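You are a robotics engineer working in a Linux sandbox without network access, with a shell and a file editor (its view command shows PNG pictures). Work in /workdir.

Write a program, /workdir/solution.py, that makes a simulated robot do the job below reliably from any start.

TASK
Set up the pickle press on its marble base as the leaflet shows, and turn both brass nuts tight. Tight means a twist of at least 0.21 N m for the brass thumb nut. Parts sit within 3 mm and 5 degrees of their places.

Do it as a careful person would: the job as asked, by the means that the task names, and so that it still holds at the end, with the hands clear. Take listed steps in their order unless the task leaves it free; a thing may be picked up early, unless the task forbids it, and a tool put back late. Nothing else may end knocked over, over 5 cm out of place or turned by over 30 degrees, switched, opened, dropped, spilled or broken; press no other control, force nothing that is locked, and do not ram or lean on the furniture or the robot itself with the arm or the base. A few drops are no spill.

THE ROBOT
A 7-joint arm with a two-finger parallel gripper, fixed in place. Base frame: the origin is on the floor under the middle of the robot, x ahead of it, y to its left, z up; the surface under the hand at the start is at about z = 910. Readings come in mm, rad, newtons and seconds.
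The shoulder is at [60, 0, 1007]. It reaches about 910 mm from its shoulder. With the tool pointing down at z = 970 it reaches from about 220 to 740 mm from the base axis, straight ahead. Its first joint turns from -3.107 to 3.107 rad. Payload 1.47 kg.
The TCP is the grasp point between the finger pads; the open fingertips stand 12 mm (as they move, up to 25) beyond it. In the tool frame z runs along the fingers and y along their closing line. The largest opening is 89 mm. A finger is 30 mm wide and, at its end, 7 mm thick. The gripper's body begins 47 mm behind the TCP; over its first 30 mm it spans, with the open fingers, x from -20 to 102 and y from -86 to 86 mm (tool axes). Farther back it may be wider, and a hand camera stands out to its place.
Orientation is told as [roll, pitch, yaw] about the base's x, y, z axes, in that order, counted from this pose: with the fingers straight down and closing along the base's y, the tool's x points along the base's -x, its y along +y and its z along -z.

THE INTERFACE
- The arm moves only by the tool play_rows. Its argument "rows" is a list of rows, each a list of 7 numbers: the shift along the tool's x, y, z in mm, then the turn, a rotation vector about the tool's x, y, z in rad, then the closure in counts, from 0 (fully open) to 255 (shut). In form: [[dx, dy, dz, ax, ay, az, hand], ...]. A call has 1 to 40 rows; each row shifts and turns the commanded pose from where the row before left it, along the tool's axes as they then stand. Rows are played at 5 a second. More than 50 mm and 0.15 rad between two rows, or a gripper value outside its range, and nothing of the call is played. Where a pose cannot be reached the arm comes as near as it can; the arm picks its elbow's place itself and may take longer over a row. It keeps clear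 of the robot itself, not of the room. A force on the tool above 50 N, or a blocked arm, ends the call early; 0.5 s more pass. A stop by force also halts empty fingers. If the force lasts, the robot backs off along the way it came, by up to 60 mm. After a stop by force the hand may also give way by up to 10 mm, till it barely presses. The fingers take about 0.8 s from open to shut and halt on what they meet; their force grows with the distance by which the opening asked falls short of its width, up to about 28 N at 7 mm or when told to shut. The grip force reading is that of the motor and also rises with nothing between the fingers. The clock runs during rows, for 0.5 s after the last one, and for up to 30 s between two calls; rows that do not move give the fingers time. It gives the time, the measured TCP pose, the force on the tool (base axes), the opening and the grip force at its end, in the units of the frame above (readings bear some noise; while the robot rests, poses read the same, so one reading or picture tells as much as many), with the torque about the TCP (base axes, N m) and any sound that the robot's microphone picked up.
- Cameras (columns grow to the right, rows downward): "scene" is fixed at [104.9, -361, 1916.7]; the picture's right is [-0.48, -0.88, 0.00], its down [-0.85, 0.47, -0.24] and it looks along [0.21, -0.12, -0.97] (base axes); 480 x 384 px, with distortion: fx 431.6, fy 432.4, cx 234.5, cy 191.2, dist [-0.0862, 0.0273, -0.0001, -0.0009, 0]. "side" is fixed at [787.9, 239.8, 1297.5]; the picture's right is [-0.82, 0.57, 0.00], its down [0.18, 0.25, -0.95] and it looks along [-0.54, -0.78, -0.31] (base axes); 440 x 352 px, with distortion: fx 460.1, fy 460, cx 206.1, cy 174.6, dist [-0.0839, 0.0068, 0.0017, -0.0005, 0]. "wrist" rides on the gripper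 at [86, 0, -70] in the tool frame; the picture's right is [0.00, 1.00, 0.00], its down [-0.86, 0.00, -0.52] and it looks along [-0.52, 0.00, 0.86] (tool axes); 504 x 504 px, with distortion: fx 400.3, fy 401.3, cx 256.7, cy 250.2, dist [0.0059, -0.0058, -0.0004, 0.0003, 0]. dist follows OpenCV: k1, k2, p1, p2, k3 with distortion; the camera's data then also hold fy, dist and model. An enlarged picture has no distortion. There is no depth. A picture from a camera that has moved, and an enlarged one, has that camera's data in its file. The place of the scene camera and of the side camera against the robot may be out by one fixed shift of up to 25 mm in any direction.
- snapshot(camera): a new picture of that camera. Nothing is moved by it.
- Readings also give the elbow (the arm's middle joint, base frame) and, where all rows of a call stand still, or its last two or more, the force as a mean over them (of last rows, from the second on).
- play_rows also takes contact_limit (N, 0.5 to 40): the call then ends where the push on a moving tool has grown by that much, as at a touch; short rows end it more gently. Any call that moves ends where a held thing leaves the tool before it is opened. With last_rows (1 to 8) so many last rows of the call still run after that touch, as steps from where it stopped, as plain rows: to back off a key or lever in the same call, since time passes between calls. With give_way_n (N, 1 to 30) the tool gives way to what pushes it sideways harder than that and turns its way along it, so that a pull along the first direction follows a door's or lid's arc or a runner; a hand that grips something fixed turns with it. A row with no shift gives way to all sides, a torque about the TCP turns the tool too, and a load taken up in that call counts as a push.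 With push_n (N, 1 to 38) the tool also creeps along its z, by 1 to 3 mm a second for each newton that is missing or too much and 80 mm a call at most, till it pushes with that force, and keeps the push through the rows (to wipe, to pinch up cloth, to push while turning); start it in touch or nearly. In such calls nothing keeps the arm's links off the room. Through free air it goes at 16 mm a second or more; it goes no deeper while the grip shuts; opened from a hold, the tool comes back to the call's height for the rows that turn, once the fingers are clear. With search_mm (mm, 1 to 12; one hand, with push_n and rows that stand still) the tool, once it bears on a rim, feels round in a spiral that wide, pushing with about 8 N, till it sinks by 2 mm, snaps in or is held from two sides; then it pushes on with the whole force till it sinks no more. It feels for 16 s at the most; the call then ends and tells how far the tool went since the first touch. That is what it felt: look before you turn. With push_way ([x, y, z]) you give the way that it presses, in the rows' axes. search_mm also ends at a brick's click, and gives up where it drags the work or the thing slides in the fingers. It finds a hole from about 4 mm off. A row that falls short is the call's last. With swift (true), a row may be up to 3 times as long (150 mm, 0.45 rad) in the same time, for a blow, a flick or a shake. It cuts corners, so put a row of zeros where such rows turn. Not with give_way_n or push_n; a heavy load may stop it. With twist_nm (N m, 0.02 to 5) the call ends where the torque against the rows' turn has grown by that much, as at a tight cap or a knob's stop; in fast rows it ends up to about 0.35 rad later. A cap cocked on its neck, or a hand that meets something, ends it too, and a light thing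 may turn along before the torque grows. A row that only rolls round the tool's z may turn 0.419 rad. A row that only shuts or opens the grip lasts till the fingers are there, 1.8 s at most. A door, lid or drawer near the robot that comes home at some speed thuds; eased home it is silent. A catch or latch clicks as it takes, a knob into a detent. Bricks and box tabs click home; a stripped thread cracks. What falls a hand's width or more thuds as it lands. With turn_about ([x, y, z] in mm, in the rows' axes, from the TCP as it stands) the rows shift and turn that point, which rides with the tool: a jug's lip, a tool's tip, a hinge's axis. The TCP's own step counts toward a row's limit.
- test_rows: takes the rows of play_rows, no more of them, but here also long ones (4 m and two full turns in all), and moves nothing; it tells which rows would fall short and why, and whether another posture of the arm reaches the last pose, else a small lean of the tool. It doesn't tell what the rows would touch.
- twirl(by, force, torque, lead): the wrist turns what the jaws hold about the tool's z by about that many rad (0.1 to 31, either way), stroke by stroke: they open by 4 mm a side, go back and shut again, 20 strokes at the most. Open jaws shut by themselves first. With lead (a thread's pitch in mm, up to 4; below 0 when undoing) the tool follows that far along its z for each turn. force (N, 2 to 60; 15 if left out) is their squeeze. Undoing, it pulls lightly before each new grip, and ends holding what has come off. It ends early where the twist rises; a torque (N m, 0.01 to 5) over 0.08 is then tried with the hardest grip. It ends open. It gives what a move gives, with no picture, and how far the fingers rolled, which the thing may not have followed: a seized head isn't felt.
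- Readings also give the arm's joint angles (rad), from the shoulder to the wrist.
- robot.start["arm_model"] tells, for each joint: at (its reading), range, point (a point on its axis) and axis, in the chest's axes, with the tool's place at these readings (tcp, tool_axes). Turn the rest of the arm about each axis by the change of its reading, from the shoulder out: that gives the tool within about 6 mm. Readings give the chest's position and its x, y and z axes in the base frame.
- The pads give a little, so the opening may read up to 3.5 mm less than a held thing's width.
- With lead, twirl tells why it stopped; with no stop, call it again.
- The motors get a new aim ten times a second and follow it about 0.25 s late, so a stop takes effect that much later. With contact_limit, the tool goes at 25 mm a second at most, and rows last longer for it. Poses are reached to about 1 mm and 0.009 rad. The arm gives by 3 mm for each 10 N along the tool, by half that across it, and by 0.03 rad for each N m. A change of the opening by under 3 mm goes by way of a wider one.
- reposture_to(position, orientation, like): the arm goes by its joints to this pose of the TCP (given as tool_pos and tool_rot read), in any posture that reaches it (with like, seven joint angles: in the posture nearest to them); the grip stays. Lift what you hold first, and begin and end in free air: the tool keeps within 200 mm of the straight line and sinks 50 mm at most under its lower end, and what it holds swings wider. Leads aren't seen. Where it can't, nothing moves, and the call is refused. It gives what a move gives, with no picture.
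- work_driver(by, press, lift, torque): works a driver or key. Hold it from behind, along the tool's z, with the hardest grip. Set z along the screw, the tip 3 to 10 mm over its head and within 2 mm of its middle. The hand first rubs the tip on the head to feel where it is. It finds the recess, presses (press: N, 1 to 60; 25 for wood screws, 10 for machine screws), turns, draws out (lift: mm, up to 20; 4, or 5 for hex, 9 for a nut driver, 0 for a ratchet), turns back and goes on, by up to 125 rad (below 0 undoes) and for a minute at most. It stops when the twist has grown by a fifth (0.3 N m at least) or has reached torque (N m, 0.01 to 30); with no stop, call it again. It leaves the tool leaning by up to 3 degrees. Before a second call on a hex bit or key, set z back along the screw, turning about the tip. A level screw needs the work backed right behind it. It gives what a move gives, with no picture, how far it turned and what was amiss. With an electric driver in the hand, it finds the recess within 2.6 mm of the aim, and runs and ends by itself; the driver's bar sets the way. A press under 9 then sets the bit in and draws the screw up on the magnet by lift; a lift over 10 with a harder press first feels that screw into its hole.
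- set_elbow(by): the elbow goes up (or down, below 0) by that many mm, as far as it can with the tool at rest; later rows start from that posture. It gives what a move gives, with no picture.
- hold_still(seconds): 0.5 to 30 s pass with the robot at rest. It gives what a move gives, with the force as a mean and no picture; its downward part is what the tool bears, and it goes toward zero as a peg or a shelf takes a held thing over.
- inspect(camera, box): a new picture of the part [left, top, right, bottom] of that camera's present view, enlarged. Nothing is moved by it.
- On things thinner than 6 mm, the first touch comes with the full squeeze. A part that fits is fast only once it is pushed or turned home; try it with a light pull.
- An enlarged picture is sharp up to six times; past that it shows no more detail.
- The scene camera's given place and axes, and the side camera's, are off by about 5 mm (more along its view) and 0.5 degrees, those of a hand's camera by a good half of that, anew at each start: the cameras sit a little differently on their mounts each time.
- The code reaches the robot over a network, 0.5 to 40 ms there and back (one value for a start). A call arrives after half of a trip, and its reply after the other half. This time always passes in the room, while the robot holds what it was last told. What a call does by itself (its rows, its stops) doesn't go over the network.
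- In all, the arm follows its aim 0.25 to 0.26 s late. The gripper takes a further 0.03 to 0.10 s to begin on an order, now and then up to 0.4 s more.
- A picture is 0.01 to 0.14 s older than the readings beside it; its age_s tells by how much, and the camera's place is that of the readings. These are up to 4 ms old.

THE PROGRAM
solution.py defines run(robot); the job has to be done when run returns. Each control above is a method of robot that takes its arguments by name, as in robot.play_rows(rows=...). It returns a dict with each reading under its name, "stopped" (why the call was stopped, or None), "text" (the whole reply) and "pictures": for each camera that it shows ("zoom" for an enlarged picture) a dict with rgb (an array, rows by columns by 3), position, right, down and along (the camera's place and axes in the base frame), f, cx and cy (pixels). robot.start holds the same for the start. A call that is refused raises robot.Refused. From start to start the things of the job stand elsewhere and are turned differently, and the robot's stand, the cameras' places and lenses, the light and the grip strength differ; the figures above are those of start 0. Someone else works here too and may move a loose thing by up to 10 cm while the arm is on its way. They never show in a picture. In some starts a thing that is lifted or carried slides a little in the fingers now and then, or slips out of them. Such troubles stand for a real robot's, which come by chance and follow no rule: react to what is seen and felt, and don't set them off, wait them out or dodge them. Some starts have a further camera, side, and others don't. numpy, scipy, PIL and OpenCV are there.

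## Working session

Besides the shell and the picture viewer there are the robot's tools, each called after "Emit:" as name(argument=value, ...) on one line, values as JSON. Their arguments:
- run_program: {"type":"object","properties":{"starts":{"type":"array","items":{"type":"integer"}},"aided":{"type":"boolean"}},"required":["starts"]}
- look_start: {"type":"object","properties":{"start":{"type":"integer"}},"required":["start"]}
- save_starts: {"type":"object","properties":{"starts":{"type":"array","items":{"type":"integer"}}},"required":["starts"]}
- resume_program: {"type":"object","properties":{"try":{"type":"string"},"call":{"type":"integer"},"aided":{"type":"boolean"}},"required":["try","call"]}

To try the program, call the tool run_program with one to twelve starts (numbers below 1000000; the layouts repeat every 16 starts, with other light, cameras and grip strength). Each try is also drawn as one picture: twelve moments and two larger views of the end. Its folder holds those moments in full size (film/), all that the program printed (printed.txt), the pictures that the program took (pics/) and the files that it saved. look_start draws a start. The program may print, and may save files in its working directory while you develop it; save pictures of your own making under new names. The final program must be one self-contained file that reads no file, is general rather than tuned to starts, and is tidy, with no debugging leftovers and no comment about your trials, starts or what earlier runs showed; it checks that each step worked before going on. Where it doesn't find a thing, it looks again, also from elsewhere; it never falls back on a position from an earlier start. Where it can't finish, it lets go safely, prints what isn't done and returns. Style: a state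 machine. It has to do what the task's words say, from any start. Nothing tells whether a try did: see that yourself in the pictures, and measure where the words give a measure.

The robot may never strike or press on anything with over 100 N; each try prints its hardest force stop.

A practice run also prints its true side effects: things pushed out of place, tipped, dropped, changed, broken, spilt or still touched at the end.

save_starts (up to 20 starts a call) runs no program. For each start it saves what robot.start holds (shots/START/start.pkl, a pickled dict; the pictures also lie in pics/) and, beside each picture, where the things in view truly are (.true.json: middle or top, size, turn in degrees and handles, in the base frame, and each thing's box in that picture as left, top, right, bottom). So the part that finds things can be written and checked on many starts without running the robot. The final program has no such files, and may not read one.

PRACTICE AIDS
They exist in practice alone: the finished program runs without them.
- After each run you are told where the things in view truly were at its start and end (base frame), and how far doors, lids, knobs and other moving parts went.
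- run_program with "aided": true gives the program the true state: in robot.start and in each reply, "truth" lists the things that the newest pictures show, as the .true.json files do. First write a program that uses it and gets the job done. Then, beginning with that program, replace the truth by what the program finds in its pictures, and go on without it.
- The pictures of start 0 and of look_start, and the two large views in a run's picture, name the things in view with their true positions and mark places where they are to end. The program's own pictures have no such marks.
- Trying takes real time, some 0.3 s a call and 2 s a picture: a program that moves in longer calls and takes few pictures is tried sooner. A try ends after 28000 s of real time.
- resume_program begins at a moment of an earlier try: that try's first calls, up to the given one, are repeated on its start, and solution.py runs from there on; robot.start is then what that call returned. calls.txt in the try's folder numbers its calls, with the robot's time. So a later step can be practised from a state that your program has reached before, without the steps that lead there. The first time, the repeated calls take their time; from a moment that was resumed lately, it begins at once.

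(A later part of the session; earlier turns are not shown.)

```bash
cd /workdir && ls && wc -l src/*.py && cat build.sh && cat src/e_job.py
```

```text
__pycache__
build.sh
dev
mont.py
o.png
pics
release_037.py
runs
shots
solution.py
src
src_v1
src_v2
src_v3
src_v4
start0
  225 src/a_geom.py
  435 src/b_vision.py
  306 src/c_motion.py
  137 src/d_grasp.py
  666 src/e_job.py
 1769 total
#!/bin/bash
# build.sh [dev [extra.py]]
cd /workdir; cat src/*.py > solution.py
[ "$1" = dev ] && cat dev/wrap.py $2 >> solution.py
python -m py_compile solution.py && wc -l solution.py

# ---------------------------------------------------------------- the job

THREAD_LEAD, THREAD_LENGTH = 1.25, 6.5
TIGHT, SNUG = 0.25, 0.4           # N m: the twist that a nut must be felt to bear, and the most that it then gets
# Where the camera looks during the survey: the spot (outwards and leftwards from the base), the hand's yaw from
# the base's bearing, and its lean.
SURVEY = [(40, 110, 16, 0), (0, 200, 30, -8), (-20, 240, 70, 15), (-140, 240, 70, 15), (-170, 0, 160, -22),
          (-140, -260, 290, 15), (-20, -260, 290, 15), (0, -220, 330, -8), (40, -110, 344, 0)]
NUDGES = [(0, 0), (0, 0), (0.7, 0), (-0.4, 0.6), (-0.4, -0.6)]    # sideways, for each attempt at seating a part
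ASIDE_GAP, ASIDE_ENTRY = 6., 16.  # a spot aside is planned this far above the counter, and neared from this far above
PATIENCE = 16                     # troubles with one part before the job is given up


class Job:
    """The state machine: each state is a method that returns the next one."""

    def __init__(self, robot):
        self.robot, self.arm = robot, Arm(robot)
        self.base = Part(BASE)
        self.parts = [Part(DISH, (0, 0, 24), 4), Part(BASKET, (0, 0, 29), 6), Part(PLATE, (0, 0, 73.5), 22),
                      Part(BLOCK, (0, 0, 84.5), 26), Part(BAR, (0, 0, 125), 25),
                      Part(NUT, (POST_X, 0, 149.5), 0.5), Part(NUT, (-POST_X, 0, 149.5), 0.5)]
        self.part = self.base        # the part being worked on
        self.planes, self.bare = [], None
        self.middle = None           # the middle of the workplace
        self.grasp = None
        self.in_hand = None          # the part's frame in the tool frame, as last measured
        self.aside = None            # where the part is being put, if not in its place
        self.taken = None            # the hand's pose when it took the part
        self.final = None            # the hand's pose for letting go of it
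        self.trouble = None

    def run(self):
        state = self.survey
        while state:
            try:
                state = state()
            except (Trouble, ValueError, cv2.error) as trouble:    # the last two: a picture with too little in it
                print(f'{self.part.kind.name}: {trouble}')
                self.trouble = trouble
                self.part.troubles += 1
                state = self.recover if self.part.troubles < PATIENCE else self.give_up

    # ------------------------------------------------------------ what is known

    def known(self, but=None):
        return [p for p in [self.base] + self.parts if p.T is not None and p is not but]

    def others(self, part):
        return [(p.kind.solids, p.T) for p in self.known(part)]

    def room(self, without=None):
        return Room(self.middle, self.planes, self.bare, self.known(without))

    def floor(self, but=None):
        """The height above which nothing loose can be, even if it has been moved unseen."""
        return max([COUNTER + 40] + [COUNTER + 24 + p.kind.height for p in self.parts if not p.done and p is not but])

    def place_of(self, part):
        """The frame in which a part belongs: on the base's axis, as far as the part that guides it allows."""
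        goal = self.base.T @ frame(part.seat)
        if part.kind in (BASKET, PLATE, BLOCK):
            off = (self.parts[self.parts.index(part) - 1].T[:3, 3] - goal[:3, 3]) * [1, 1, 0]
            goal[:3, 3] += off - unit(off) * min(np.linalg.norm(off), 0.6)
        return goal

    def goal(self):
        return self.place_of(self.part) if self.aside is None else self.aside

    def misplaced(self, part, T, sunk=0.):
        """How far a frame is from the part's place: sideways at the farthest end, upwards, and in tilt."""
        place = self.base.T @ frame(part.seat)
        ends = np.array([[0, 0, 0.]] if part.kind.round else [[POST_X, 0, 0], [-POST_X, 0, 0]])
        apart = [np.linalg.norm((apply(T, e) - apply(place, ends))[:, :2], axis=1).max() for e in (ends, -ends)]
        return min(apart), T[2, 3] - place[2, 3] + sunk, tilt(T)

    def surroundings(self, part, by):
        return (apply(part.T, part.kind.surface(6))[::5, None] + by * np.vstack([np.eye(3), -np.eye(3)])).reshape(-1, 3)

    def track(self, part, view, spread=9.):
        """Fits a resting part near where it was last seen."""
        step = 0.75 * part.kind.step
        shifts = grid(span(-spread, spread, step), span(-spread, spread, step), [0.])
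        slacks = (STILL, FLAT) if part is self.base else ([3, 3, 0.3, 0.002, 0.002, 0.05], LOOSE)
        return follow(part.kind, [part.T], shifts, view, self.others(part), *slacks)

    def possible(self, part, views, point):
        """Whether the part can be at a point: not in the air, in a wall or the leaflet, or where its twin is seen."""
        eyes = np.array([view.eye for view in clearest(views, point, 3)] or [point + UP])
        for twin in (p.middle - point for p in self.known(part) if p.kind is part.kind):
            sights = unit(point - eyes)
            if np.mean((np.linalg.norm(np.cross(sights, twin), axis=1) < 18) & (sights @ twin > -25)) >= 0.5:
                return False
        on_press = np.linalg.norm((point - self.middle)[:2]) < 130
        borne = part is self.base or on_press or point[2] < self.floor(part) + part.kind.radius
        return borne and all(normal @ point - offset > 4 for normal, offset in self.planes)

    def find_in(self, part, views, **how):
        """Looks for a part all over these views."""
        fit = find(part.kind, views, self.middle, self.others(part), partial(self.possible, part, views), **how)
        fit.T = part.kind.nearest(fit.T, np.eye(4) if part.T is None else part.T)
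        return fit

    def find_fallen(self, part, views):
        """Looks for a part that may lie in any way: on the counter, or else on top of other things."""
        fit = self.find_in(part, views, fallen=True)
        return fit if fit.sure else best_of(fit, self.find_in(part, views, fallen=True, supports=range(36, 151, 12)))

    def fit_in_hand(self, view):
        """Fits the held part, which may have slid between the pads or swung about their closing line."""
        kind, hand, others = self.part.kind, self.arm.T, self.others(self.part)
        T, axes, step = hand @ self.in_hand, hand[:3, :3], 0.75 * kind.step
        shifts = grid(span(-7, 7, step), [0.], span(-5, 19, step)) @ axes.T
        sag = 0.015 if GRIPS[kind].rim else 0.003
        tight, slack = [0.5, 0.5, 0.25, sag, 0.004, 0.005], [4, 0.7, 4, sag, 0.02, 0.01]
        guesses = [frame(-UP * slid) @ T for slid in range(0, 19, 3)]
        fit = follow(kind, guesses, shifts, view, others, tight, slack, axes)
        if not fit.sure:
            seeds = [about(apply(hand, UP * 18), axes[:, 1] * a) @ T for a in rad([-30, -20, -12, -6, 6, 12, 20, 30])]
            swung = search(kind, seeds, shifts, [view], others, slack, axes)
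            fit = swung if swung.score > fit.score + 0.03 else fit
        return fit

    def measure_in_hand(self):
        """Sees how the held part sits in the fingers now."""
        part, arm = self.part, self.arm
        part.T = arm.T @ self.in_hand
        fit = self.fit_in_hand(arm.look(self.surroundings(part, 12)))
        if not fit.good:
            raise Trouble('it cannot be made out between the fingers')
        part.T, self.in_hand = fit.T, invert(arm.T) @ fit.T

    def shift_press(self, T):
        """Notes a new frame of the base, and with it of what is set up on it."""
        motion = T @ invert(self.base.T)
        for part in [self.base] + [p for p in self.parts if p.done]:
            part.T = motion @ part.T

    def check_press(self):
        """Follows the base if it has been moved, by no more than the picture demands."""
        base, view, others = self.base, self.arm.look(), self.others(self.base)
        still = refine(BASE, base.T, [view], others, STILL, windows=(1, 0.7, 0.5))
        if still.edges < 0.7:
            near, far = refine(BASE, base.T, [view], others, NUDGED), self.track(base, view, 6)
            far = far if far.good else self.find_in(base, [view])
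            fit = far if far.edges > near.edges + 0.15 else near
            clearer = fit.good and fit.edges > still.edges + (0.12 if fit.sure else 0.25)
            if clearer and self.misplaced(base, fit.T)[0] > 2:
                self.shift_press(fit.T)

    # ------------------------------------------------------------ moving about

    def body(self):
        """Points on the hand and on what it holds, in the tool frame."""
        points = hand_points(round(self.arm.opening))
        return np.vstack([points, apply(self.in_hand, self.part.kind.surface(7))]) if self.arm.holding else points

    def travel(self, goal):
        """Goes to a pose by a free way. A steep pitch is taken up and given up on the spot."""
        arm, held = self.arm, self.part if self.arm.holding else None
        room, floor, body = self.room(held), self.floor(held), self.body()
        stops = [pose * [1, 1, 1, 1, 0, 1] for pose in (arm.aim, goal) if pose[4] > STEEP]
        for stop in stops:
            stop[2] = max(stop[2], room.lowest(stop, body, floor)[0])
        for stop in stops + [goal]:
            arm.follow(room.route(arm.aim, stop, body, floor), 28 if arm.holding else 35)
        arm.settle(goal)

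    def look_at(self, target, yaw):
        """Takes the camera to where it sees a target from above, at about this yaw."""
        room, body = self.room(), self.body()
        for turn in rad(sorted(range(-300, 301, 30), key=abs)):
            around = bearing(target) + np.clip(yaw + turn - bearing(target), rad(35), rad(325))
            pose = viewpoint(target, around, 0., 300)
            pose[2] = max(pose[2], room.lowest(pose, body, self.floor())[0])
            if pose[2] < 1200:
                self.travel(within_reach(pose))
                return self.arm.look()
        raise Trouble('there is no room for a look')

    def two_looks(self, point):
        """Views from two sides of the place under a point."""
        arm, spot = self.arm, np.r_[point[:2], COUNTER + 20]
        arm.set_opening(FULL_OPENING)
        first = self.look_at(spot, arm.aim[5])
        return [first, self.look_at(spot, arm.aim[5] + rad(60) * np.sign(bearing(spot) + np.pi - arm.aim[5]))]

    def tour(self):
        """Goes round the workplace, well above it, and takes pictures."""
        arm, ahead = self.arm, bearing(self.middle)
        out, left = np.array([np.cos(ahead), np.sin(ahead), 0]), np.array([-np.sin(ahead), np.cos(ahead), 0])
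        arm.set_opening(FULL_OPENING)
        shots = []
        for e, t, yaw, lean in SURVEY[::1 if arm.aim[5] - ahead < np.pi else -1]:
            spot = np.r_[self.middle[:2], COUNTER] + e * out + t * left
            pose = within_reach(viewpoint(spot, ahead + rad(yaw), rad(lean), 400 if lean > -15 else 340))
            if self.bare is not None and not shots:
                self.travel(pose)
            else:
                arm.move(pose, 40)
                arm.settle()
            shots.append(arm.shot())
        return shots

    def withdraw(self, by):
        """Draws the open hand back from a part, upwards as far as the arm reaches."""
        arm = self.arm
        first = farthest(arm.aim, backed(arm.aim, min(by, 28)), FULL_REACH)
        arm.follow([first[None], within_reach(raised(first, max(by - 28, 0)))[None]], 14)

    # ------------------------------------------------------------ finding things

    def survey(self):
        """Finds the workplace, checks the hand camera's mount, and maps the walls and the parts."""
        arm, picture = self.arm, self.robot.start['pictures']['scene']
        self.middle = View(picture, told_frame(picture)).on_counter([[picture['cx'], picture['cy']]])[0]
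        ahead = bearing(self.middle)
        start = np.r_[SHOULDER[0] + 340 * np.cos(ahead), 340 * np.sin(ahead), 1220, 0, 0, 0]
        start[5] = np.clip(arm.aim[5], ahead + rad(20), ahead + rad(340))
        arm.move(start, 40)
        start[5] = ahead + rad(20 if start[5] - ahead < np.pi else 340)
        arm.move(start)
        arm.settle()
        shots = [arm.shot()]
        arm.counter = counter_colour([shots[0][0]])
        fit = self.find_in(self.base, [arm.view(shots[0])])
        if fit.good:
            self.middle = fit.T[:3, 3]
        shots += self.tour()

        pictures = [picture for picture, _ in shots]
        matches = match_pictures(pictures)
        arm.mount, arm.counter = calibrate(shots, matches, arm.mount), counter_colour(pictures)
        views = [arm.view(shot) for shot in shots]
        for part in [self.base] + self.parts:
            fit = self.find_in(part, views)
            part.T = fit.T if fit.good else None
        if self.base.T is None:
            raise Trouble('it is nowhere to be seen')
        self.base.T = refine(BASE, self.base.T, views, self.others(self.base), FLAT, windows=(1.5, 1, 0.7, 0.5)).T
        self.middle = self.base.T[:3, 3]
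        self.planes = steep_planes(triangulate(views, matches), np.array([p.middle for p in self.known()]))
        self.bare = bare_counter(views, map_cells(self.middle))
        return self.next_part

    def next_part(self):
        self.part = next((p for p in self.parts if not p.done), None)
        if self.part is None:
            self.part = self.base
            return self.finish
        return self.locate if self.part.T is None else self.approach

    def locate(self):
        """Looks for the part: first around where it was, from two sides, then all over the counter."""
        part = self.part
        part.T = None
        views = [] if part.hint is None else self.two_looks(part.hint)
        fit = self.find_fallen(part, views) if views else Fit(np.eye(4))
        if not fit.sure:
            views += [self.arm.view(shot) for shot in self.tour()]
            fit = best_of(fit, self.find_fallen(part, views))
        if not fit.good:
            raise Trouble('it is nowhere to be seen')
        part.T = fit.T
        if part.kind is BLOCK and abs(part.T[2, 2]) < 0.5:    # only a look at one of its ends tells where its hole is
            ahead = bearing(part.middle)
            self.look_at(part.middle, ahead + np.pi + lined_up(np.arctan2(part.T[1, 2], part.T[0, 2]) - ahead))
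            self.sight(part)
        return self.approach

    def review(self):
        """Finds the base anew, after a part has missed its place."""
        base = self.base
        self.trouble = None
        views = self.two_looks(base.middle)
< truncated lines 305-396 >
...T, np.pi / 2) + self.turning_grasps(room, T, 0)
        for (_, self.grasp, release), self.aside in product(sorted(ways, key=lambda way: way[0]), spots):
            grip, in_hand = self.grasp.grip, self.grasp.in_hand
            body = np.vstack([hand_points(grip.parted), apply(in_hand, kind.surface(3))])
            ahead = bearing(self.aside[:3, 3])
            for yaw in ahead + rad([90, 270, 180]) if kind.round else heading(self.aside) + rad([0, 180]):
                hand = to_frames([0, 0, 0, *release, yaw])
                middle, lowest = apply(hand @ in_hand, UP * kind.height / 2), apply(hand, body)[:, 2].min()
                self.final = to_pose(frame(self.aside[:3, 3] - [*middle[:2], lowest]) @ hand)
                after = to_frames(raised(self.final, -ASIDE_GAP)) @ in_hand
                way = [self.final, raised(self.final, 60)]
                if reachable(way).all() and room.clearance(way, hand_points(grip.parted)) == 12 and (
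                        tilt(after) < rad(60) or not kind.round or self.turning_grasps(room, after, np.pi / 2, 16)):
                    return True
        return False

    def sight(self, part):
        """Looks where the part lies, which should be where it was last seen, and after a fall which way up it is."""
        arm = self.arm
        view = arm.look(self.surroundings(part, 14))
        fit = self.track(part, view)
        if not fit.sure:
            fit = best_of(fit, self.find_in(part, [view, arm.look()], fallen=part.dropped))
        if not fit.good:
            raise Trouble('it is no longer where it was')
        part.T = fit.T
        shows_a_face = abs(unit(view.eye - part.middle) @ fit.T[:3, 2]) > 0.3
        if part.dropped and part.kind in (PLATE, BLOCK, NUT) and shows_a_face:
            flipped = fit.T @ about(UP * FALLEN_GRIPS[part.kind].middle, [np.pi, 0, 0])
            same, other = (refine(part.kind, T, [view], self.others(part), LOOSE) for T in (fit.T, flipped))
            part.T = other.T if other.merit > same.merit + 0.04 else fit.T

    def go_over(self, hand, back):
        """Goes to where the hand starts in towards its frame on the part. Tells whether the part is still there."""
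        part = self.part
        planned = part.T @ hand
        self.travel(to_pose(planned) + back)
        self.sight(part)
        change = invert(planned) @ part.T @ hand
        return np.linalg.norm(change[:3, 3]) < 6 and angle(change) < rad(5)

    def once_more(self):
        self.part.troubles += 0.5
        return self.approach if self.part.troubles < PATIENCE else self.give_up

    def approach(self):
        """Plans a grasp and goes to just above the part."""
        part = self.part
        if (part.kind is BAR and len(part.blocked) >= 4) or not self.plan_pick():
            return self.drag
        self.arm.set_opening(self.grasp.grip.opening)
        return self.take if self.go_over(self.grasp.hand, self.grasp.back) else self.once_more

    def plan_drag(self):
        """A pull at one end of the bar over bare counter, along its length and then out to one side.

        Gives the hand's frame on the bar and the shifts at the corner and at the end of its way, in the bar's frame.
        """
        T, room = self.part.T, self.room(self.part)
        for length, way, side in product(range(170, -1, -10), (1, -1), (1, -1)):
            swept = np.vstack([grid(way * span(125, 126 + length, 4), span(-8, 8, 4), [0.]),
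                               grid(way * span(length + 40, length + 108, 4), side * span(30, 75, 4), [0.])])
            if room.covered(apply(T, swept)) > 0.1:
                continue
            shifts = np.array([[way * length, 0, 0], [way * length, side * 60, 0]])
            for lean in rad([10, 20, 30]):
                hand = to_frames([way * 70, 0, BAR.height, 0, -lean, -side * np.pi / 2])
                hand[:3, 3] -= hand[:3, :3] @ [PAD, 0, tip_length(0)]
                start, corner, end = (to_pose(T @ frame(shift) @ hand) for shift in (np.zeros(3), *shifts))
                poses = [backed(start, 60), *line(start, corner, 10), *line(corner, end, 10), backed(end, 60)]
                if reachable(poses).all() and room.clearance(poses, hand_points(0)) == 12:
                    return hand, shifts
        raise Trouble('the hand finds no way to take it')

    def drag(self):
        """Pulls the bar out of a narrow place, with the fingertips pressed on it."""
        part, arm = self.part, self.arm
        if part.kind is not BAR or tilt(part.T) > rad(15):
            raise Trouble('the hand finds no way to take it')
        hand, shifts = self.plan_drag()
        back = self.way_back(self.room(), to_pose(part.T @ hand), 0)
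        if back is None:
            raise Trouble('the hand finds no way to take it')
        arm.set_opening(0)
        if self.go_over(hand, back):
            pose = to_pose(part.T @ hand, arm.aim[5])
            arm.move(raised(pose, 8))
            arm.settle()
            arm.feel(raised(pose, -5), step=1.5)
            corner, end = (arm.aim + np.r_[part.T[:2, :2] @ shift[:2], 0, 0, 0, 0] for shift in shifts)
            way = np.vstack([[arm.aim] * 5, line(arm.aim, corner, 8), line(corner, end, 6)])
            arm.play(way, push_n=8, push_way=[float(c) for c in -arm.T[2, :3]])
            part.T, part.blocked = part.T @ frame(shifts.mean(0)), []
            self.withdraw(100)
            self.sight(part)
        return self.once_more

    def take(self):
        """Lowers the fingers around the part, shuts them and lifts it."""
        part, arm, grip = self.part, self.arm, self.grasp.grip
        pose = to_pose(part.T @ self.grasp.hand, arm.aim[5])
        arm.move(pose + self.grasp.back - 8 * unit(self.grasp.back))
        arm.settle()
        for _ in range(3):
            touched = arm.feel(pose)
            if not touched or arm.pose[2] - pose[2] < 3:
                break
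        if arm.pose[2] - pose[2] >= 3:
            part.blocked += list(fingertips(pose, grip.opening))
            raise Blocked('the fingers met something on their way down')
        if touched:
            arm.move(backed(arm.aim, 0.7))
        fit = self.track(part, arm.look(self.surroundings(part, 10)), 4)
        if not fit.good or np.abs(fit.T[:3, 3] - part.T[:3, 3]).max() > 5:
            raise Trouble('it is not between the fingers')
        part.T, planned = fit.T, self.grasp.in_hand
        self.in_hand = frame((invert(arm.T) @ part.T - planned)[:3, 3] * [1, 0, 1]) @ planned
        arm.closure = 255
        arm.play(np.array([arm.aim] * 3))
        if not grip.width - 2.5 < arm.opening < grip.width + self.grasp.cocked + 2.5:
            raise Trouble(f'the fingers shut to {arm.opening:.1f} mm instead of {grip.width:.1f} mm')
        arm.holding, self.taken = True, arm.aim
        if part.kind is NUT and self.misplaced(part, part.T)[0] < 3 and self.caught():
            return self.screw
        arm.move(raised(arm.aim, 12), 4)
        return self.carry

    # ------------------------------------------------------------ setting down

    def entry(self):
        return self.part.entry if self.aside is None else ASIDE_ENTRY

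    def plan_placing(self):
        """Chooses the hand's pose for letting go of the part: at its goal, or failing that where it was taken."""
        part = self.part
        ends = placings(self.room(part), part.kind, invert(self.in_hand), self.goal(), self.entry())
        if ends:
            self.final = min(ends, key=lambda end: end[1] + 60 * abs(end[0][5] - self.arm.aim[5]))[0]
        else:
            self.final = raised(self.taken, ASIDE_GAP)
            self.aside = to_frames(self.final) @ self.in_hand

    def carry(self):
        """Lifts the part clear of its neighbours and takes it to above its goal, as near as the arm reaches."""
        part, arm = self.part, self.arm
        if self.final is None:
            self.plan_placing()
        pose = raised(self.final, self.entry() + 10)
        pose[2] = max(pose[2], self.room(part).lowest(pose, self.body(), self.floor(part), 6)[0])
        arm.move(farthest(arm.aim, raised(arm.aim, max(pose[2] - arm.aim[2], 0))), 20)
        self.travel(within_reach(pose))
        return self.set_down if self.aside is None else self.put_aside

    def aim_at_goal(self):
        """Works out anew the pose that brings the part, as it now sits in the fingers, to its goal."""
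        kind, goal, hand = self.part.kind, self.goal(), to_frames(self.final)
        T = hand @ self.in_hand
        lean = np.cross(T[:3, 2], goal[:3, 2])
        hand = frame(turn=unit(lean) * np.arcsin(min(np.linalg.norm(lean), 1))) @ hand
        if not kind.round:
            hand = frame(turn=UP * lined_up(heading(goal) - heading(hand @ self.in_hand))) @ hand
        hand[:3, 3] += goal[:3, 3] - (hand @ self.in_hand)[:3, 3]
        self.final = to_pose(hand, self.final[5])
        if not reachable([self.final, raised(self.final, self.entry() + 3)], FULL_REACH + 1).all():
            raise Trouble('it sits in the fingers so that its place is out of reach')

    def lower(self):
        """Brings the part over its goal and lowers it until it bears on something."""
        arm, above = self.arm, raised(self.final, self.entry() + 3)
        start = raised(arm.aim, max(above[2] - arm.aim[2], 0))
        over = raised(above, min(start[2] - above[2], 3 + 40 * reachable(raised(above, 45))))
        for waypoint in (start, over, above):
            if np.abs(waypoint - arm.aim).max() > 0.002:
                arm.feel(waypoint)
        if np.linalg.norm(arm.aim[:3] - above[:3]) > 1.5:
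            return
        arm.settle(above)
        seat = self.final if self.aside is None else raised(self.final, -ASIDE_GAP)
        for _ in range(5):
            before = arm.pose[2]
            touched = arm.feel(raised(seat, -4), step=2)
            if not touched or arm.pose[2] - seat[2] < 1.2 or before - arm.pose[2] < 0.7:
                break

    def put_aside(self):
        self.lower()
        T = self.arm.T @ self.in_hand
        self.part.T = T if tilt(T) > rad(20) else frame(self.aside[:3, 3] - UP * ASIDE_GAP, UP * heading(T))
        self.part.blocked = []
        return self.let_go

    def set_down(self):
        """Lines the part up with its place and lowers it until it sits."""
        part, arm = self.part, self.arm
        self.measure_in_hand()
        self.check_press()
        for nudge in NUDGES:
            self.aim_at_goal()
            self.final[:2] += nudge
            self.lower()
            self.measure_in_hand()
            off = part.T[:3, 3] - self.goal()[:3, 3]
            if off[2] < 2.2 and np.linalg.norm(off[:2]) < 2.5:
                if part.kind is not NUT:
                    return self.let_go
                if self.caught():
                    return self.screw
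        raise Misfit('it does not go into its place')

    def let_go(self):
        part, arm = self.part, self.arm
        arm.set_opening(self.grasp.grip.parted)
        self.withdraw(60)
        if self.aside is None:
            return self.check_placed
        self.sight(part)
        return self.review if isinstance(self.trouble, Misfit) else self.once_more

    def check_placed(self):
        """Sees that the part sits in its place."""
        part, arm = self.part, self.arm
        fit = self.track(part, arm.look(self.surroundings(part, 12)), 6)
        if not fit.good:
            raise Trouble('it is not where it was let go')
        part.T = fit.T
        self.check_press()
        sideways, upwards, leaning = self.misplaced(part, part.T, THREAD_LENGTH * (part.kind is NUT))
        if sideways > 2.8 or not -5 < upwards < 2.8 or leaning > rad(3.5):
            raise Misfit(f'it sits {sideways:.1f} mm beside and {upwards:.1f} mm above its place, '
                         f'tilted by {np.degrees(leaning):.1f} degrees')
        part.done = True
        return self.next_part

    # ------------------------------------------------------------ the nuts

    def caught(self):
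        """Pulls lightly at the nut. Tells whether the thread holds it."""
        arm, start = self.arm, self.arm.aim
        held = arm.feel(raised(start, 4), step=1) and arm.pose[2] < start[2] + 2.5
        arm.move(start, 2)
        return held

    def screw(self):
        """Takes the nut anew, square on its stud, turns it down until it is tight, and snugs it up."""
        part, arm, place = self.part, self.arm, self.place_of(self.part)
        sunk = np.clip(place[2, 3] - part.T[2, 3] - 1, 0, THREAD_LENGTH)
        arm.set_opening(GRIPS[NUT].opening)
        arm.settle(np.r_[(place @ next(holds(NUT))[0])[:3, 3] - UP * sunk, 0, 0, arm.aim[5]])
        left, stopped = 2 * np.pi * (THREAD_LENGTH - sunk) / THREAD_LEAD + 4, ''
        while left > 0.5 and not stopped:
            stopped = arm.call('twirl', by=float(min(left, 31)), force=15, torque=TIGHT, lead=THREAD_LEAD)
            left -= max(arm.reading['fingers rolled'], 1)
        part.T, arm.aim = frame(-UP * THREAD_LENGTH) @ place, arm.pose
        if 'torque asked' not in stopped:
            raise Blocked('it does not get tight')
        arm.call('twirl', by=1, force=60, torque=SNUG)
        arm.aim = arm.pose
        self.withdraw(60)
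        return self.check_placed

    # ------------------------------------------------------------ trouble, and the end

    def recover(self):
        part, arm = self.part, self.arm
        if part is self.base:
            return self.survey
        if arm.holding:
            self.aside, self.final = next(iter(self.free_spots(part)), None), None
            arm.feel(raised(arm.aim, 5))
            return self.carry
        part.hint = arm.pose[:3] if isinstance(self.trouble, Lost) or part.T is None else part.middle
        if isinstance(self.trouble, Lost):
            part.T, part.dropped = None, True
            arm.call('hold_still', seconds=1.5)
        arm.set_opening(max(arm.opening, self.grasp.grip.opening if self.grasp else 0))
        self.withdraw(60)
        if isinstance(self.trouble, Misfit):
            return self.review
        return self.approach if isinstance(self.trouble, Blocked) and not part.dropped else self.locate

    def finish(self):
        self.travel(within_reach(np.r_[self.arm.aim[:2], 1180, 0, 0, self.arm.aim[5]]))
        print('The press is set up and both nuts are tight.')

    def give_up(self):
        """Sets down what the hand holds, and draws the hand away."""
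        arm = self.arm
        try:
            if arm.holding:
                arm.feel(raised(arm.aim, COUNTER - 5 - arm.aim[2] + tip_length(arm.opening)))
            arm.set_opening(min(max(arm.opening + 10, 15), FULL_OPENING))
            self.withdraw(100)
        except Trouble as trouble:
            print(f'The hand could not be drawn away: {trouble}')
        print('Not done: ' + ', '.join(p.kind.name for p in self.parts if not p.done))


def run(robot):
    Job(robot).run()
```

```bash
cd /workdir && sed -n 295,400p src/e_job.py
```

```text
                    spots.append(spot)
                    break
        return sorted(spots, key=lambda T: np.linalg.norm(T[:3, 3] - (part.middle + self.middle) / 2))

    def way_back(self, room, pose, opening, draw=backed):
        """The step from a grasp to the pose from which the hand looks at the part and goes in, if there is one."""
        poses = np.array([draw(pose, by) for by in range(45, 160, 5)])
        free = poses[:, 2] >= room.lowest(poses, hand_points(opening), self.floor(), margin=6, above=25)
        return poses[free.argmax()] - pose if free.any() and reachable(poses[free.argmax()]) else None

    def choose_grasp(self, room, T, aside):
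        """The best grasp, if any, of the part lying at T, for bringing it to its place or to a spot aside."""
        part, grip = self.part, GRIPS[self.part.kind]
        goal, entry = (self.place_of(part), part.entry) if aside is None else (aside, ASIDE_ENTRY)
        best, best_cost, support = None, np.inf, apply(T, part.kind.surface(6))[:, 2].min()
        rolled = rolls(part.kind)[:1 if aside is None else None]
        for hold, hold_cost in holds(part.kind):
            if part.kind is NUT and aside is None and hold_cost:
                continue
            ends = placings(room, part.kind, hold, goal, entry)
            for spin, roll in product(spins(part.kind) if ends else (), rolled):
                hand = about(UP * grip.middle, [roll, 0, 0]) @ spin @ hold
                hand[2, 3] += abs(np.sin(roll)) * grip.opening / 2
                pose = to_pose(T @ hand)
                cost = hold_cost + 600 * abs(roll) + 30 * abs(pose[5] - self.arm.aim[5]) + self.repeats(pose, grip)
                cost += min(c + 60 * abs(end[5] - pose[5]) for end, c in ends)
                cost += 500 * max(np.hypot(*pose[3:5]) - rad(23), 0)
                if cost >= best_cost or np.hypot(*pose[3:5]) > STEEP or not reachable([pose, raised(pose, 60)]).all():
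                    continue
                points = apply(to_frames(pose), hand_points(grip.opening))
                covered = room.covered(points)
                cost += np.inf if (roll and covered > 0.3) or points[:, 2].min() < support - 0.5 else 150 * covered
                cost += tightness(room, [backed(pose, by) for by in (0, 25, 50)], grip.opening)
                back = self.way_back(room, pose, grip.opening) if cost < best_cost else None
                if back is not None:
                    held = about(UP * grip.middle, [roll / 2, 0, 0]) @ spin @ hold
                    best, best_cost = Grasp(grip, hand, invert(held), back, 18 * abs(np.sin(roll))), cost
        return best

    def repeats(self, pose, grip):
        """The cost of taking the fingertips to where they have met something before."""
        tips = fingertips(pose, grip.opening)
        return 400 * sum(np.linalg.norm(tips - tip, axis=1).min() < 18 for tip in self.part.blocked)

    def plan_pick(self):
        """Chooses the grasp, and with it whether the part goes to its place or first to a free spot."""
        room, self.final = self.room(self.part), None
        for self.aside in [None] + self.free_spots(self.part)[:9:4] if tilt(self.part.T) < rad(50) else []:
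            self.grasp = self.choose_grasp(room, self.part.T, self.aside)
            if self.grasp:
                return True
        return self.part.kind in FALLEN_GRIPS and tilt(self.part.T) > rad(8) and self.plan_righting(room)

    def turning_grasps(self, room, T, turn, spare=8):
        """The three best grasps with room to turn the part from T: their rank, and the roll and pitch for letting go.

        Untried grasps rank first, then those over bare counter, then those that do turn the part.
        """
        found = []
        for grip, pose, release in turnings(self.part.kind, T, turn):
            back = self.way_back(room, pose, grip.opening, raised) if reachable(pose, spare=spare) else None
            cost = np.inf if back is None else tightness(room, [pose], grip.opening)
            if cost < np.inf:
                hand = invert(T) @ to_frames(pose)
                covered = room.covered(apply(to_frames(pose), hand_points(grip.opening)))
                cost += 150 * covered + 200 * abs(pose[4]) + 30 * abs(pose[5] - self.arm.aim[5])
                rank = self.repeats(pose, grip), covered > 0.02, turn == 0, cost
                found.append((rank, Grasp(grip, hand, invert(hand), back), release))
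        return sorted(found, key=lambda way: way[0])[:3]

    def plan_righting(self, room):
        """Plans a quarter turn of a fallen part onto a free spot, or else moves it to where that can be done."""
        kind, T, spots = self.part.kind, self.part.T, self.free_spots(self.part)
        ways = self.turning_grasps(room, T, np.pi / 2) + self.turning_grasps(room, T, 0)
        for (_, self.grasp, release), self.aside in product(sorted(ways, key=lambda way: way[0]), spots):
            grip, in_hand = self.grasp.grip, self.grasp.in_hand
            body = np.vstack([hand_points(grip.parted), apply(in_hand, kind.surface(3))])
            ahead = bearing(self.aside[:3, 3])
            for yaw in ahead + rad([90, 270, 180]) if kind.round else heading(self.aside) + rad([0, 180]):
                hand = to_frames([0, 0, 0, *release, yaw])
                middle, lowest = apply(hand @ in_hand, UP * kind.height / 2), apply(hand, body)[:, 2].min()
                self.final = to_pose(frame(self.aside[:3, 3] - [*middle[:2], lowest]) @ hand)
                after = to_frames(raised(self.final, -ASIDE_GAP)) @ in_hand
                way = [self.final, raised(self.final, 60)]
                if reachable(way).all() and room.clearance(way, hand_points(grip.parted)) == 12 and (
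                        tilt(after) < rad(60) or not kind.round or self.turning_grasps(room, after, np.pi / 2, 16)):
                    return True
        return False

    def sight(self, part):
        """Looks where the part lies, which should be where it was last seen, and after a fall which way up it is."""
        arm = self.arm
        view = arm.look(self.surroundings(part, 14))
        fit = self.track(part, view)
        if not fit.sure:
            fit = best_of(fit, self.find_in(part, [view, arm.look()], fallen=part.dropped))
        if not fit.good:
            raise Trouble('it is no longer where it was')
        part.T = fit.T
        shows_a_face = abs(unit(view.eye - part.middle) @ fit.T[:3, 2]) > 0.3
        if part.dropped and part.kind in (PLATE, BLOCK, NUT) and shows_a_face:
            flipped = fit.T @ about(UP * FALLEN_GRIPS[part.kind].middle, [np.pi, 0, 0])
            same, other = (refine(part.kind, T, [view], self.others(part), LOOSE) for T in (fit.T, flipped))
            part.T = other.T if other.merit > same.merit + 0.04 else fit.T

    def go_over(self, hand, back):
```

```bash
cd /workdir && cat src/c_motion.py
```

```text
# ---------------------------------------------------------------- poses, reach and free space

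CAMERA = np.array([86., 0., -70.])
CAMERA_AXES = np.array([[0., 1., 0.], [-0.856, 0., -0.517], [-0.517, 0., 0.856]]).T
EASY_REACH, FULL_REACH = 641., 647.
STEEP = rad(35)                  # from this pitch on, the fingers must point across the arm's line


def bearing(p):
    return np.arctan2(p[..., 1], p[..., 0] - SHOULDER[0])


def to_frames(poses):
    poses = np.asarray(poses, float)
    T = np.zeros(poses.shape[:-1] + (4, 4))
    T[..., :3, :3] = Rotation.from_euler('xyz', poses[..., 3:]).as_matrix() @ TOOL_DOWN
    T[..., :3, 3], T[..., 3, 3] = poses[..., :3], 1
    return T


def to_pose(T, near_yaw=None):
    """The pose of a hand frame, with the yaw inside the wrist's range or nearest to near_yaw."""
    pose = np.r_[T[:3, 3], Rotation.from_matrix(T[:3, :3] @ TOOL_DOWN).as_euler('xyz')]
    near_yaw = bearing(pose) + np.pi if near_yaw is None else near_yaw
    pose[5] = near_yaw + (pose[5] - near_yaw + np.pi) % (2 * np.pi) - np.pi
    return pose


def raised(pose, by):
    return pose + [0, 0, by, 0, 0, 0]


def stretch(poses):
    """The distance from the shoulder to the arm's wrist centre."""
    T = to_frames(poses)
    z = T[..., :3, 2]
    wrist = T[..., :3, 3] - 246.8 * z - SHOULDER
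    return np.linalg.norm(wrist - 76 * unit(wrist - z * (wrist * z).sum(-1, keepdims=True)), axis=-1)


def reachable(poses, reach=EASY_REACH, spare=0.):
    """Which poses the arm can take. spare narrows the range of steep ones by so many degrees and twice as many mm."""
    poses = np.asarray(poses)
    twist = np.abs(poses[..., 5] - bearing(poses) - np.pi)
    out = np.linalg.norm(poses[..., :2] - SHOULDER[:2], axis=-1)
    across = (np.abs(twist - np.pi / 2) < rad(30 - spare)) & (out > 280 + 2 * spare)
    return ((stretch(poses) < reach) & (twist < rad(168)) & (np.hypot(poses[..., 0], poses[..., 1]) > 260)
            & ((poses[..., 4] < STEEP) | across))


def line(start, end, step):
    """Poses from start to end; a turn counts as the way that a point 100 mm out goes."""
    length = np.linalg.norm((end - start) * [1, 1, 1, 100, 100, 100])
    return np.linspace(start, end, int(np.ceil(length / step)) + 1)


def farthest(start, end, reach=EASY_REACH):
    """The pose up to which the arm gets on the straight way from start to end."""
    way = line(start, end, 2)
    return way[max(np.cumprod(reachable(way, reach)).sum() - 1, 0)]


def within_reach(pose):
    """The nearest pose along the line from the shoulder that the arm reaches with ease."""
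    out = np.r_[unit(pose[:2] - SHOULDER[:2]), 0, 0, 0, 0]
    for shift in sorted(range(-400, 200, 10), key=abs):
        if reachable(pose + shift * out, EASY_REACH - 3):
            return pose + shift * out
    raise Trouble('that place is out of reach')


@lru_cache(maxsize=None)
def hand_points(opening):
    solids = hand_solids(opening)
    return np.vstack([s.surface(16) for s in solids[:6]] + [s.surface(6) for s in solids[6:]])


CELL, CELLS = 2., 680


def map_cells(middle):
    """The centres of the cells into which the counter around middle is divided."""
    xs = CELL * (np.arange(CELLS) - CELLS // 2)
    return grid(middle[0] + xs, middle[1] + xs, [COUNTER]).reshape(CELLS, CELLS, 3)


class Room:
    """The height of everything on the counter, from known parts and walls, and where the counter is bare."""

    def __init__(self, middle, planes, bare, parts):
        cells = map_cells(middle)
        self.corner, height = cells[0, 0, :2], cells[..., 2].copy()
        for normal, offset in planes:
            height = np.maximum(height, np.minimum((offset - cells[..., :2] @ normal[:2]) / max(normal[2], 1e-3), 2000))
        for part in parts:
            points = apply(part.T, part.kind.surface(2))
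            np.maximum.at(height, self.cells(points), points[:, 2])
        self.maps, self.bare = {0: np.float32(height)}, bare & (height == COUNTER)

    def covered(self, points):
        """The share of these points that are lower than a board's top where the counter is not known to be bare."""
        low = points[points[:, 2] < COUNTER + 14]
        return 1 - self.bare[self.cells(low)].mean() if len(low) else 0.

    def cells(self, points):
        at = np.clip(((points[..., :2] - self.corner) / CELL + 0.5).astype(int), 0, CELLS - 1)
        return at[..., 0], at[..., 1]

    def gaps(self, poses, body, margin):
        """How far a body (points in the tool frame) is above all that lies within margin of it, at each pose."""
        if margin not in self.maps:
            size = 2 * round(margin / CELL) + 1
            self.maps[margin] = cv2.dilate(self.maps[0], cv2.getStructuringElement(cv2.MORPH_ELLIPSE, (size, size)))
        T = to_frames(np.atleast_2d(poses))
        points = body @ T[:, :3, :3].transpose(0, 2, 1) + T[:, None, :3, 3]
        return (points[..., 2] - self.maps[margin][self.cells(points)]).min(1)

    def clearance(self, poses, body):
        """The widest of some margins with which the body is free at all of these poses; 0 if it is not free."""
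        widest = 0
        for margin in (2, 6, 12):
            if self.gaps(poses, body, margin).min() < 0.5:
                break
            widest = margin
        return widest

    def lowest(self, poses, body, floor, margin=12, above=20):
        """The lowest height of the TCP at which the body may travel through each pose."""
        poses = np.atleast_2d(poses)
        hanging = (to_frames(poses)[:, 2, :3] @ body.T).min(1)
        return np.maximum(poses[:, 2] + above - self.gaps(poses, body, margin), floor - hanging)

    def route(self, start, goal, body, floor):
        """The shortest free way by at most one waypoint, as legs of poses."""
        ring = [r * np.array([np.cos(a), np.sin(a)]) for r in np.arange(300, 661, 60)
                for a in (bearing(start) + bearing(goal)) / 2 + rad(np.arange(-40, 41, 8))]
        vias = [(start + goal) / 2] + [np.r_[SHOULDER[:2] + p, start[2], start[3:] + share * (goal - start)[3:]]
                                       for p in ring for share in (0, 0.5, 1)]
        scale = np.array([1, 1, 0, 100, 100, 100])
        lengths = [np.linalg.norm((v - start) * scale) + np.linalg.norm((goal - v) * scale) for v in vias]
        best, best_cost = None, np.inf
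        for i in np.argsort(lengths, kind='stable'):
            if lengths[i] + 1 >= best_cost:
                break
            first = line(start, vias[i], 10)
            poses = np.vstack([first, line(vias[i], goal, 10)[1:]])
            way = np.r_[0, np.cumsum(np.linalg.norm(np.diff(poses, axis=0) * scale, axis=1))]
            need = self.lowest(poses, body, floor)
            ends = np.minimum(way, way[-1] - way) < 22
            need[ends] = self.lowest(poses[ends], body, floor, margin=2)
            need[[0, -1]] = np.maximum(need[[0, -1]], [start[2], goal[2]])
            need = np.minimum(np.maximum.accumulate(need), np.maximum.accumulate(need[::-1])[::-1])
            poses[:, 2] = (need - np.abs(way[:, None] - way)).max(1)
            cost = lengths[i] + 3 * (poses[:, 2].max() - max(start[2], goal[2]))
            if cost < best_cost and (reachable(poses) | ends & (stretch(poses) < FULL_REACH + 1)).all():
                best, best_cost = [poses[:1], poses[:len(first)], poses[len(first) - 1:], goal[None]], cost
        if best is None:
            raise Trouble('no free way leads there')
        return best


# ---------------------------------------------------------------- the robot

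class Lost(Trouble):
    """The held part has left the fingers."""


class Blocked(Trouble):
    """The hand got no further with a part, which is still where it was."""


class Misfit(Trouble):
    """A part has not got to its place, which may be elsewhere than it was seen."""


class Refusal(Trouble):
    """The robot has refused a call, and has not moved."""


class Arm:
    """The robot's controls, in terms of poses."""

    def __init__(self, robot):
        self.robot, self.reading = robot, robot.start
        self.aim = self.pose
        self.closure, self.holding = 0, False
        self.mount = invert(self.T) @ told_frame(robot.start['pictures']['wrist'])    # the camera in the tool frame
        self.counter = None                                                           # the counter's colour in it

    @property
    def pose(self):
        pose = np.r_[self.reading['tool_pos'], self.reading['tool_rot']]
        joints = self.reading['joint angles']
        return to_pose(to_frames(pose), np.pi + joints[0] + joints[2] - joints[6])

    @property
    def T(self):
        return to_frames(self.pose)

    @property
    def opening(self):
        return float(np.clip(self.reading['width'], 0, FULL_OPENING))

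    def call(self, control, **arguments):
        try:
            self.reading = getattr(self.robot, control)(**arguments)
        except self.robot.Refused as refusal:
            raise Refusal(f'the robot refused a move ({refusal})') from None
        stopped = self.reading['stopped'] or ''
        if self.holding and (self.opening < 1.5 or 'left the tool' in stopped):
            self.aim, self.holding = self.pose, False
            raise Lost('it slipped out of the fingers')
        return stopped

    def play(self, poses, **options):
        """Goes through the poses, a row each. Tells why the call was stopped, if it was."""
        for first in range(0, len(poses), 40):
            chunk = np.vstack([self.aim, poses[first:first + 40]])
            T = to_frames(chunk)
            rows = [[*map(float, s[:3, 3]), *map(float, Rotation.from_matrix(s[:3, :3]).as_rotvec()), self.closure]
                    for s in invert(T[:-1]) @ T[1:]]
            stopped = self.call('play_rows', rows=rows, **options)
            self.aim = chunk[-1]
            if stopped or 'push_n' in options:
                self.aim = self.pose
                if "on the row's line" in stopped:
                    passed = np.linspace(chunk[:-1], chunk[1:], 12).reshape(-1, 6)
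                    self.aim = passed[np.linalg.norm((passed - self.pose) * [1, 1, 1, 100, 100, 100], axis=1).argmin()]
                return stopped
            if np.linalg.norm((self.pose - self.aim) * [1, 1, 1, 200, 200, 200]) > 16:
                self.aim = self.pose
                raise Trouble('the arm fell short of a pose')
        return ''

    def follow(self, legs, step=35):
        """Goes along legs of poses through free air, pausing at the corners."""
        poses, last = [], self.aim
        for leg in legs:
            leg = np.vstack([last, leg])
            moves = np.diff(leg, axis=0)
            rows = np.maximum(np.linalg.norm(moves[:, :3], axis=1) / step, np.abs(moves[:, 3:]).sum(1) / 0.145)
            rows, last = np.r_[0, np.cumsum(rows + 1e-9)], leg[-1]
            if rows[-1] > 0.01:
                at = span(0, rows[-1], 1)[1:]
                poses += [*np.stack([np.interp(at, rows, column) for column in leg.T], 1), last]
        if poses and self.play(np.array(poses)):
            raise Trouble('the hand met something on its way')

    def move(self, goal, step=15):
        self.follow([goal[None]], step)

    def settle(self, pose=None):
        """Brings the hand exactly to a pose nearby, and makes that the origin of later rows."""
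        pose = self.aim if pose is None else pose
        turn = [float((a + np.pi) % (2 * np.pi) - np.pi) for a in pose[3:]]
        try:
            stopped = self.call('reposture_to', position=[float(c) for c in pose[:3]], orientation=turn,
                                like=[float(q) for q in self.reading['joint angles']])
        except Refusal:
            return self.move(pose)
        self.aim = self.pose if stopped else pose
        if stopped:
            raise Trouble('the hand met something on its way')

    def feel(self, goal, limit=3., step=4.):
        """Moves slowly towards goal. Tells whether a touch has stopped it."""
        return bool(self.play(np.vstack([line(self.aim, goal, step)[1:-1], goal]), contact_limit=limit))

    def set_opening(self, opening):
        self.closure, self.holding = round(255 * (1 - opening / FULL_OPENING)), False
        self.play(np.array([self.aim] * 2))

    def picture(self, points=None):
        """A picture from the hand's camera; with points, an enlarged one around them."""
        if points is not None:
            whole = View(self.robot.start['pictures']['wrist'], self.T @ self.mount)
            uv, size = whole.project(points), min(whole.rgb.shape[:2])
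            low, high = np.clip(uv.min(0), 0, size), np.clip(uv.max(0), 0, size)
            side = max((high - low).max(), size / 5)
            if side < 0.85 * size:
                corner = np.clip((low + high - side) / 2, 0, size - side)
                box = [int(c) for c in (*corner, *(corner + side))]
                return self.robot.inspect(camera='wrist', box=box)['pictures']['zoom']
        return self.robot.snapshot(camera='wrist')['pictures']['wrist']

    def shot(self, points=None):
        """A picture, and the hand (solids, frame) as it was then."""
        return self.picture(points), (hand_solids(self.opening), self.T)

    def view(self, shot):
        picture, hand = shot
        return View(picture, hand[1] @ self.mount, self.counter, hand)

    def look(self, points=None):
        return self.view(self.shot(points))


def viewpoint(target, yaw, lean, distance):
    """The pose from which the hand's camera looks at a target, at the nearest yaw that the wrist allows."""
    pose = np.r_[target, 0, -lean, yaw]
    for _ in range(4):
        pose[5] = np.clip(pose[5], bearing(pose) + rad(16), bearing(pose) + rad(344))
        pose[:3] += target - apply(to_frames(pose), CAMERA + distance * CAMERA_AXES[:, 2])
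    return pose
```

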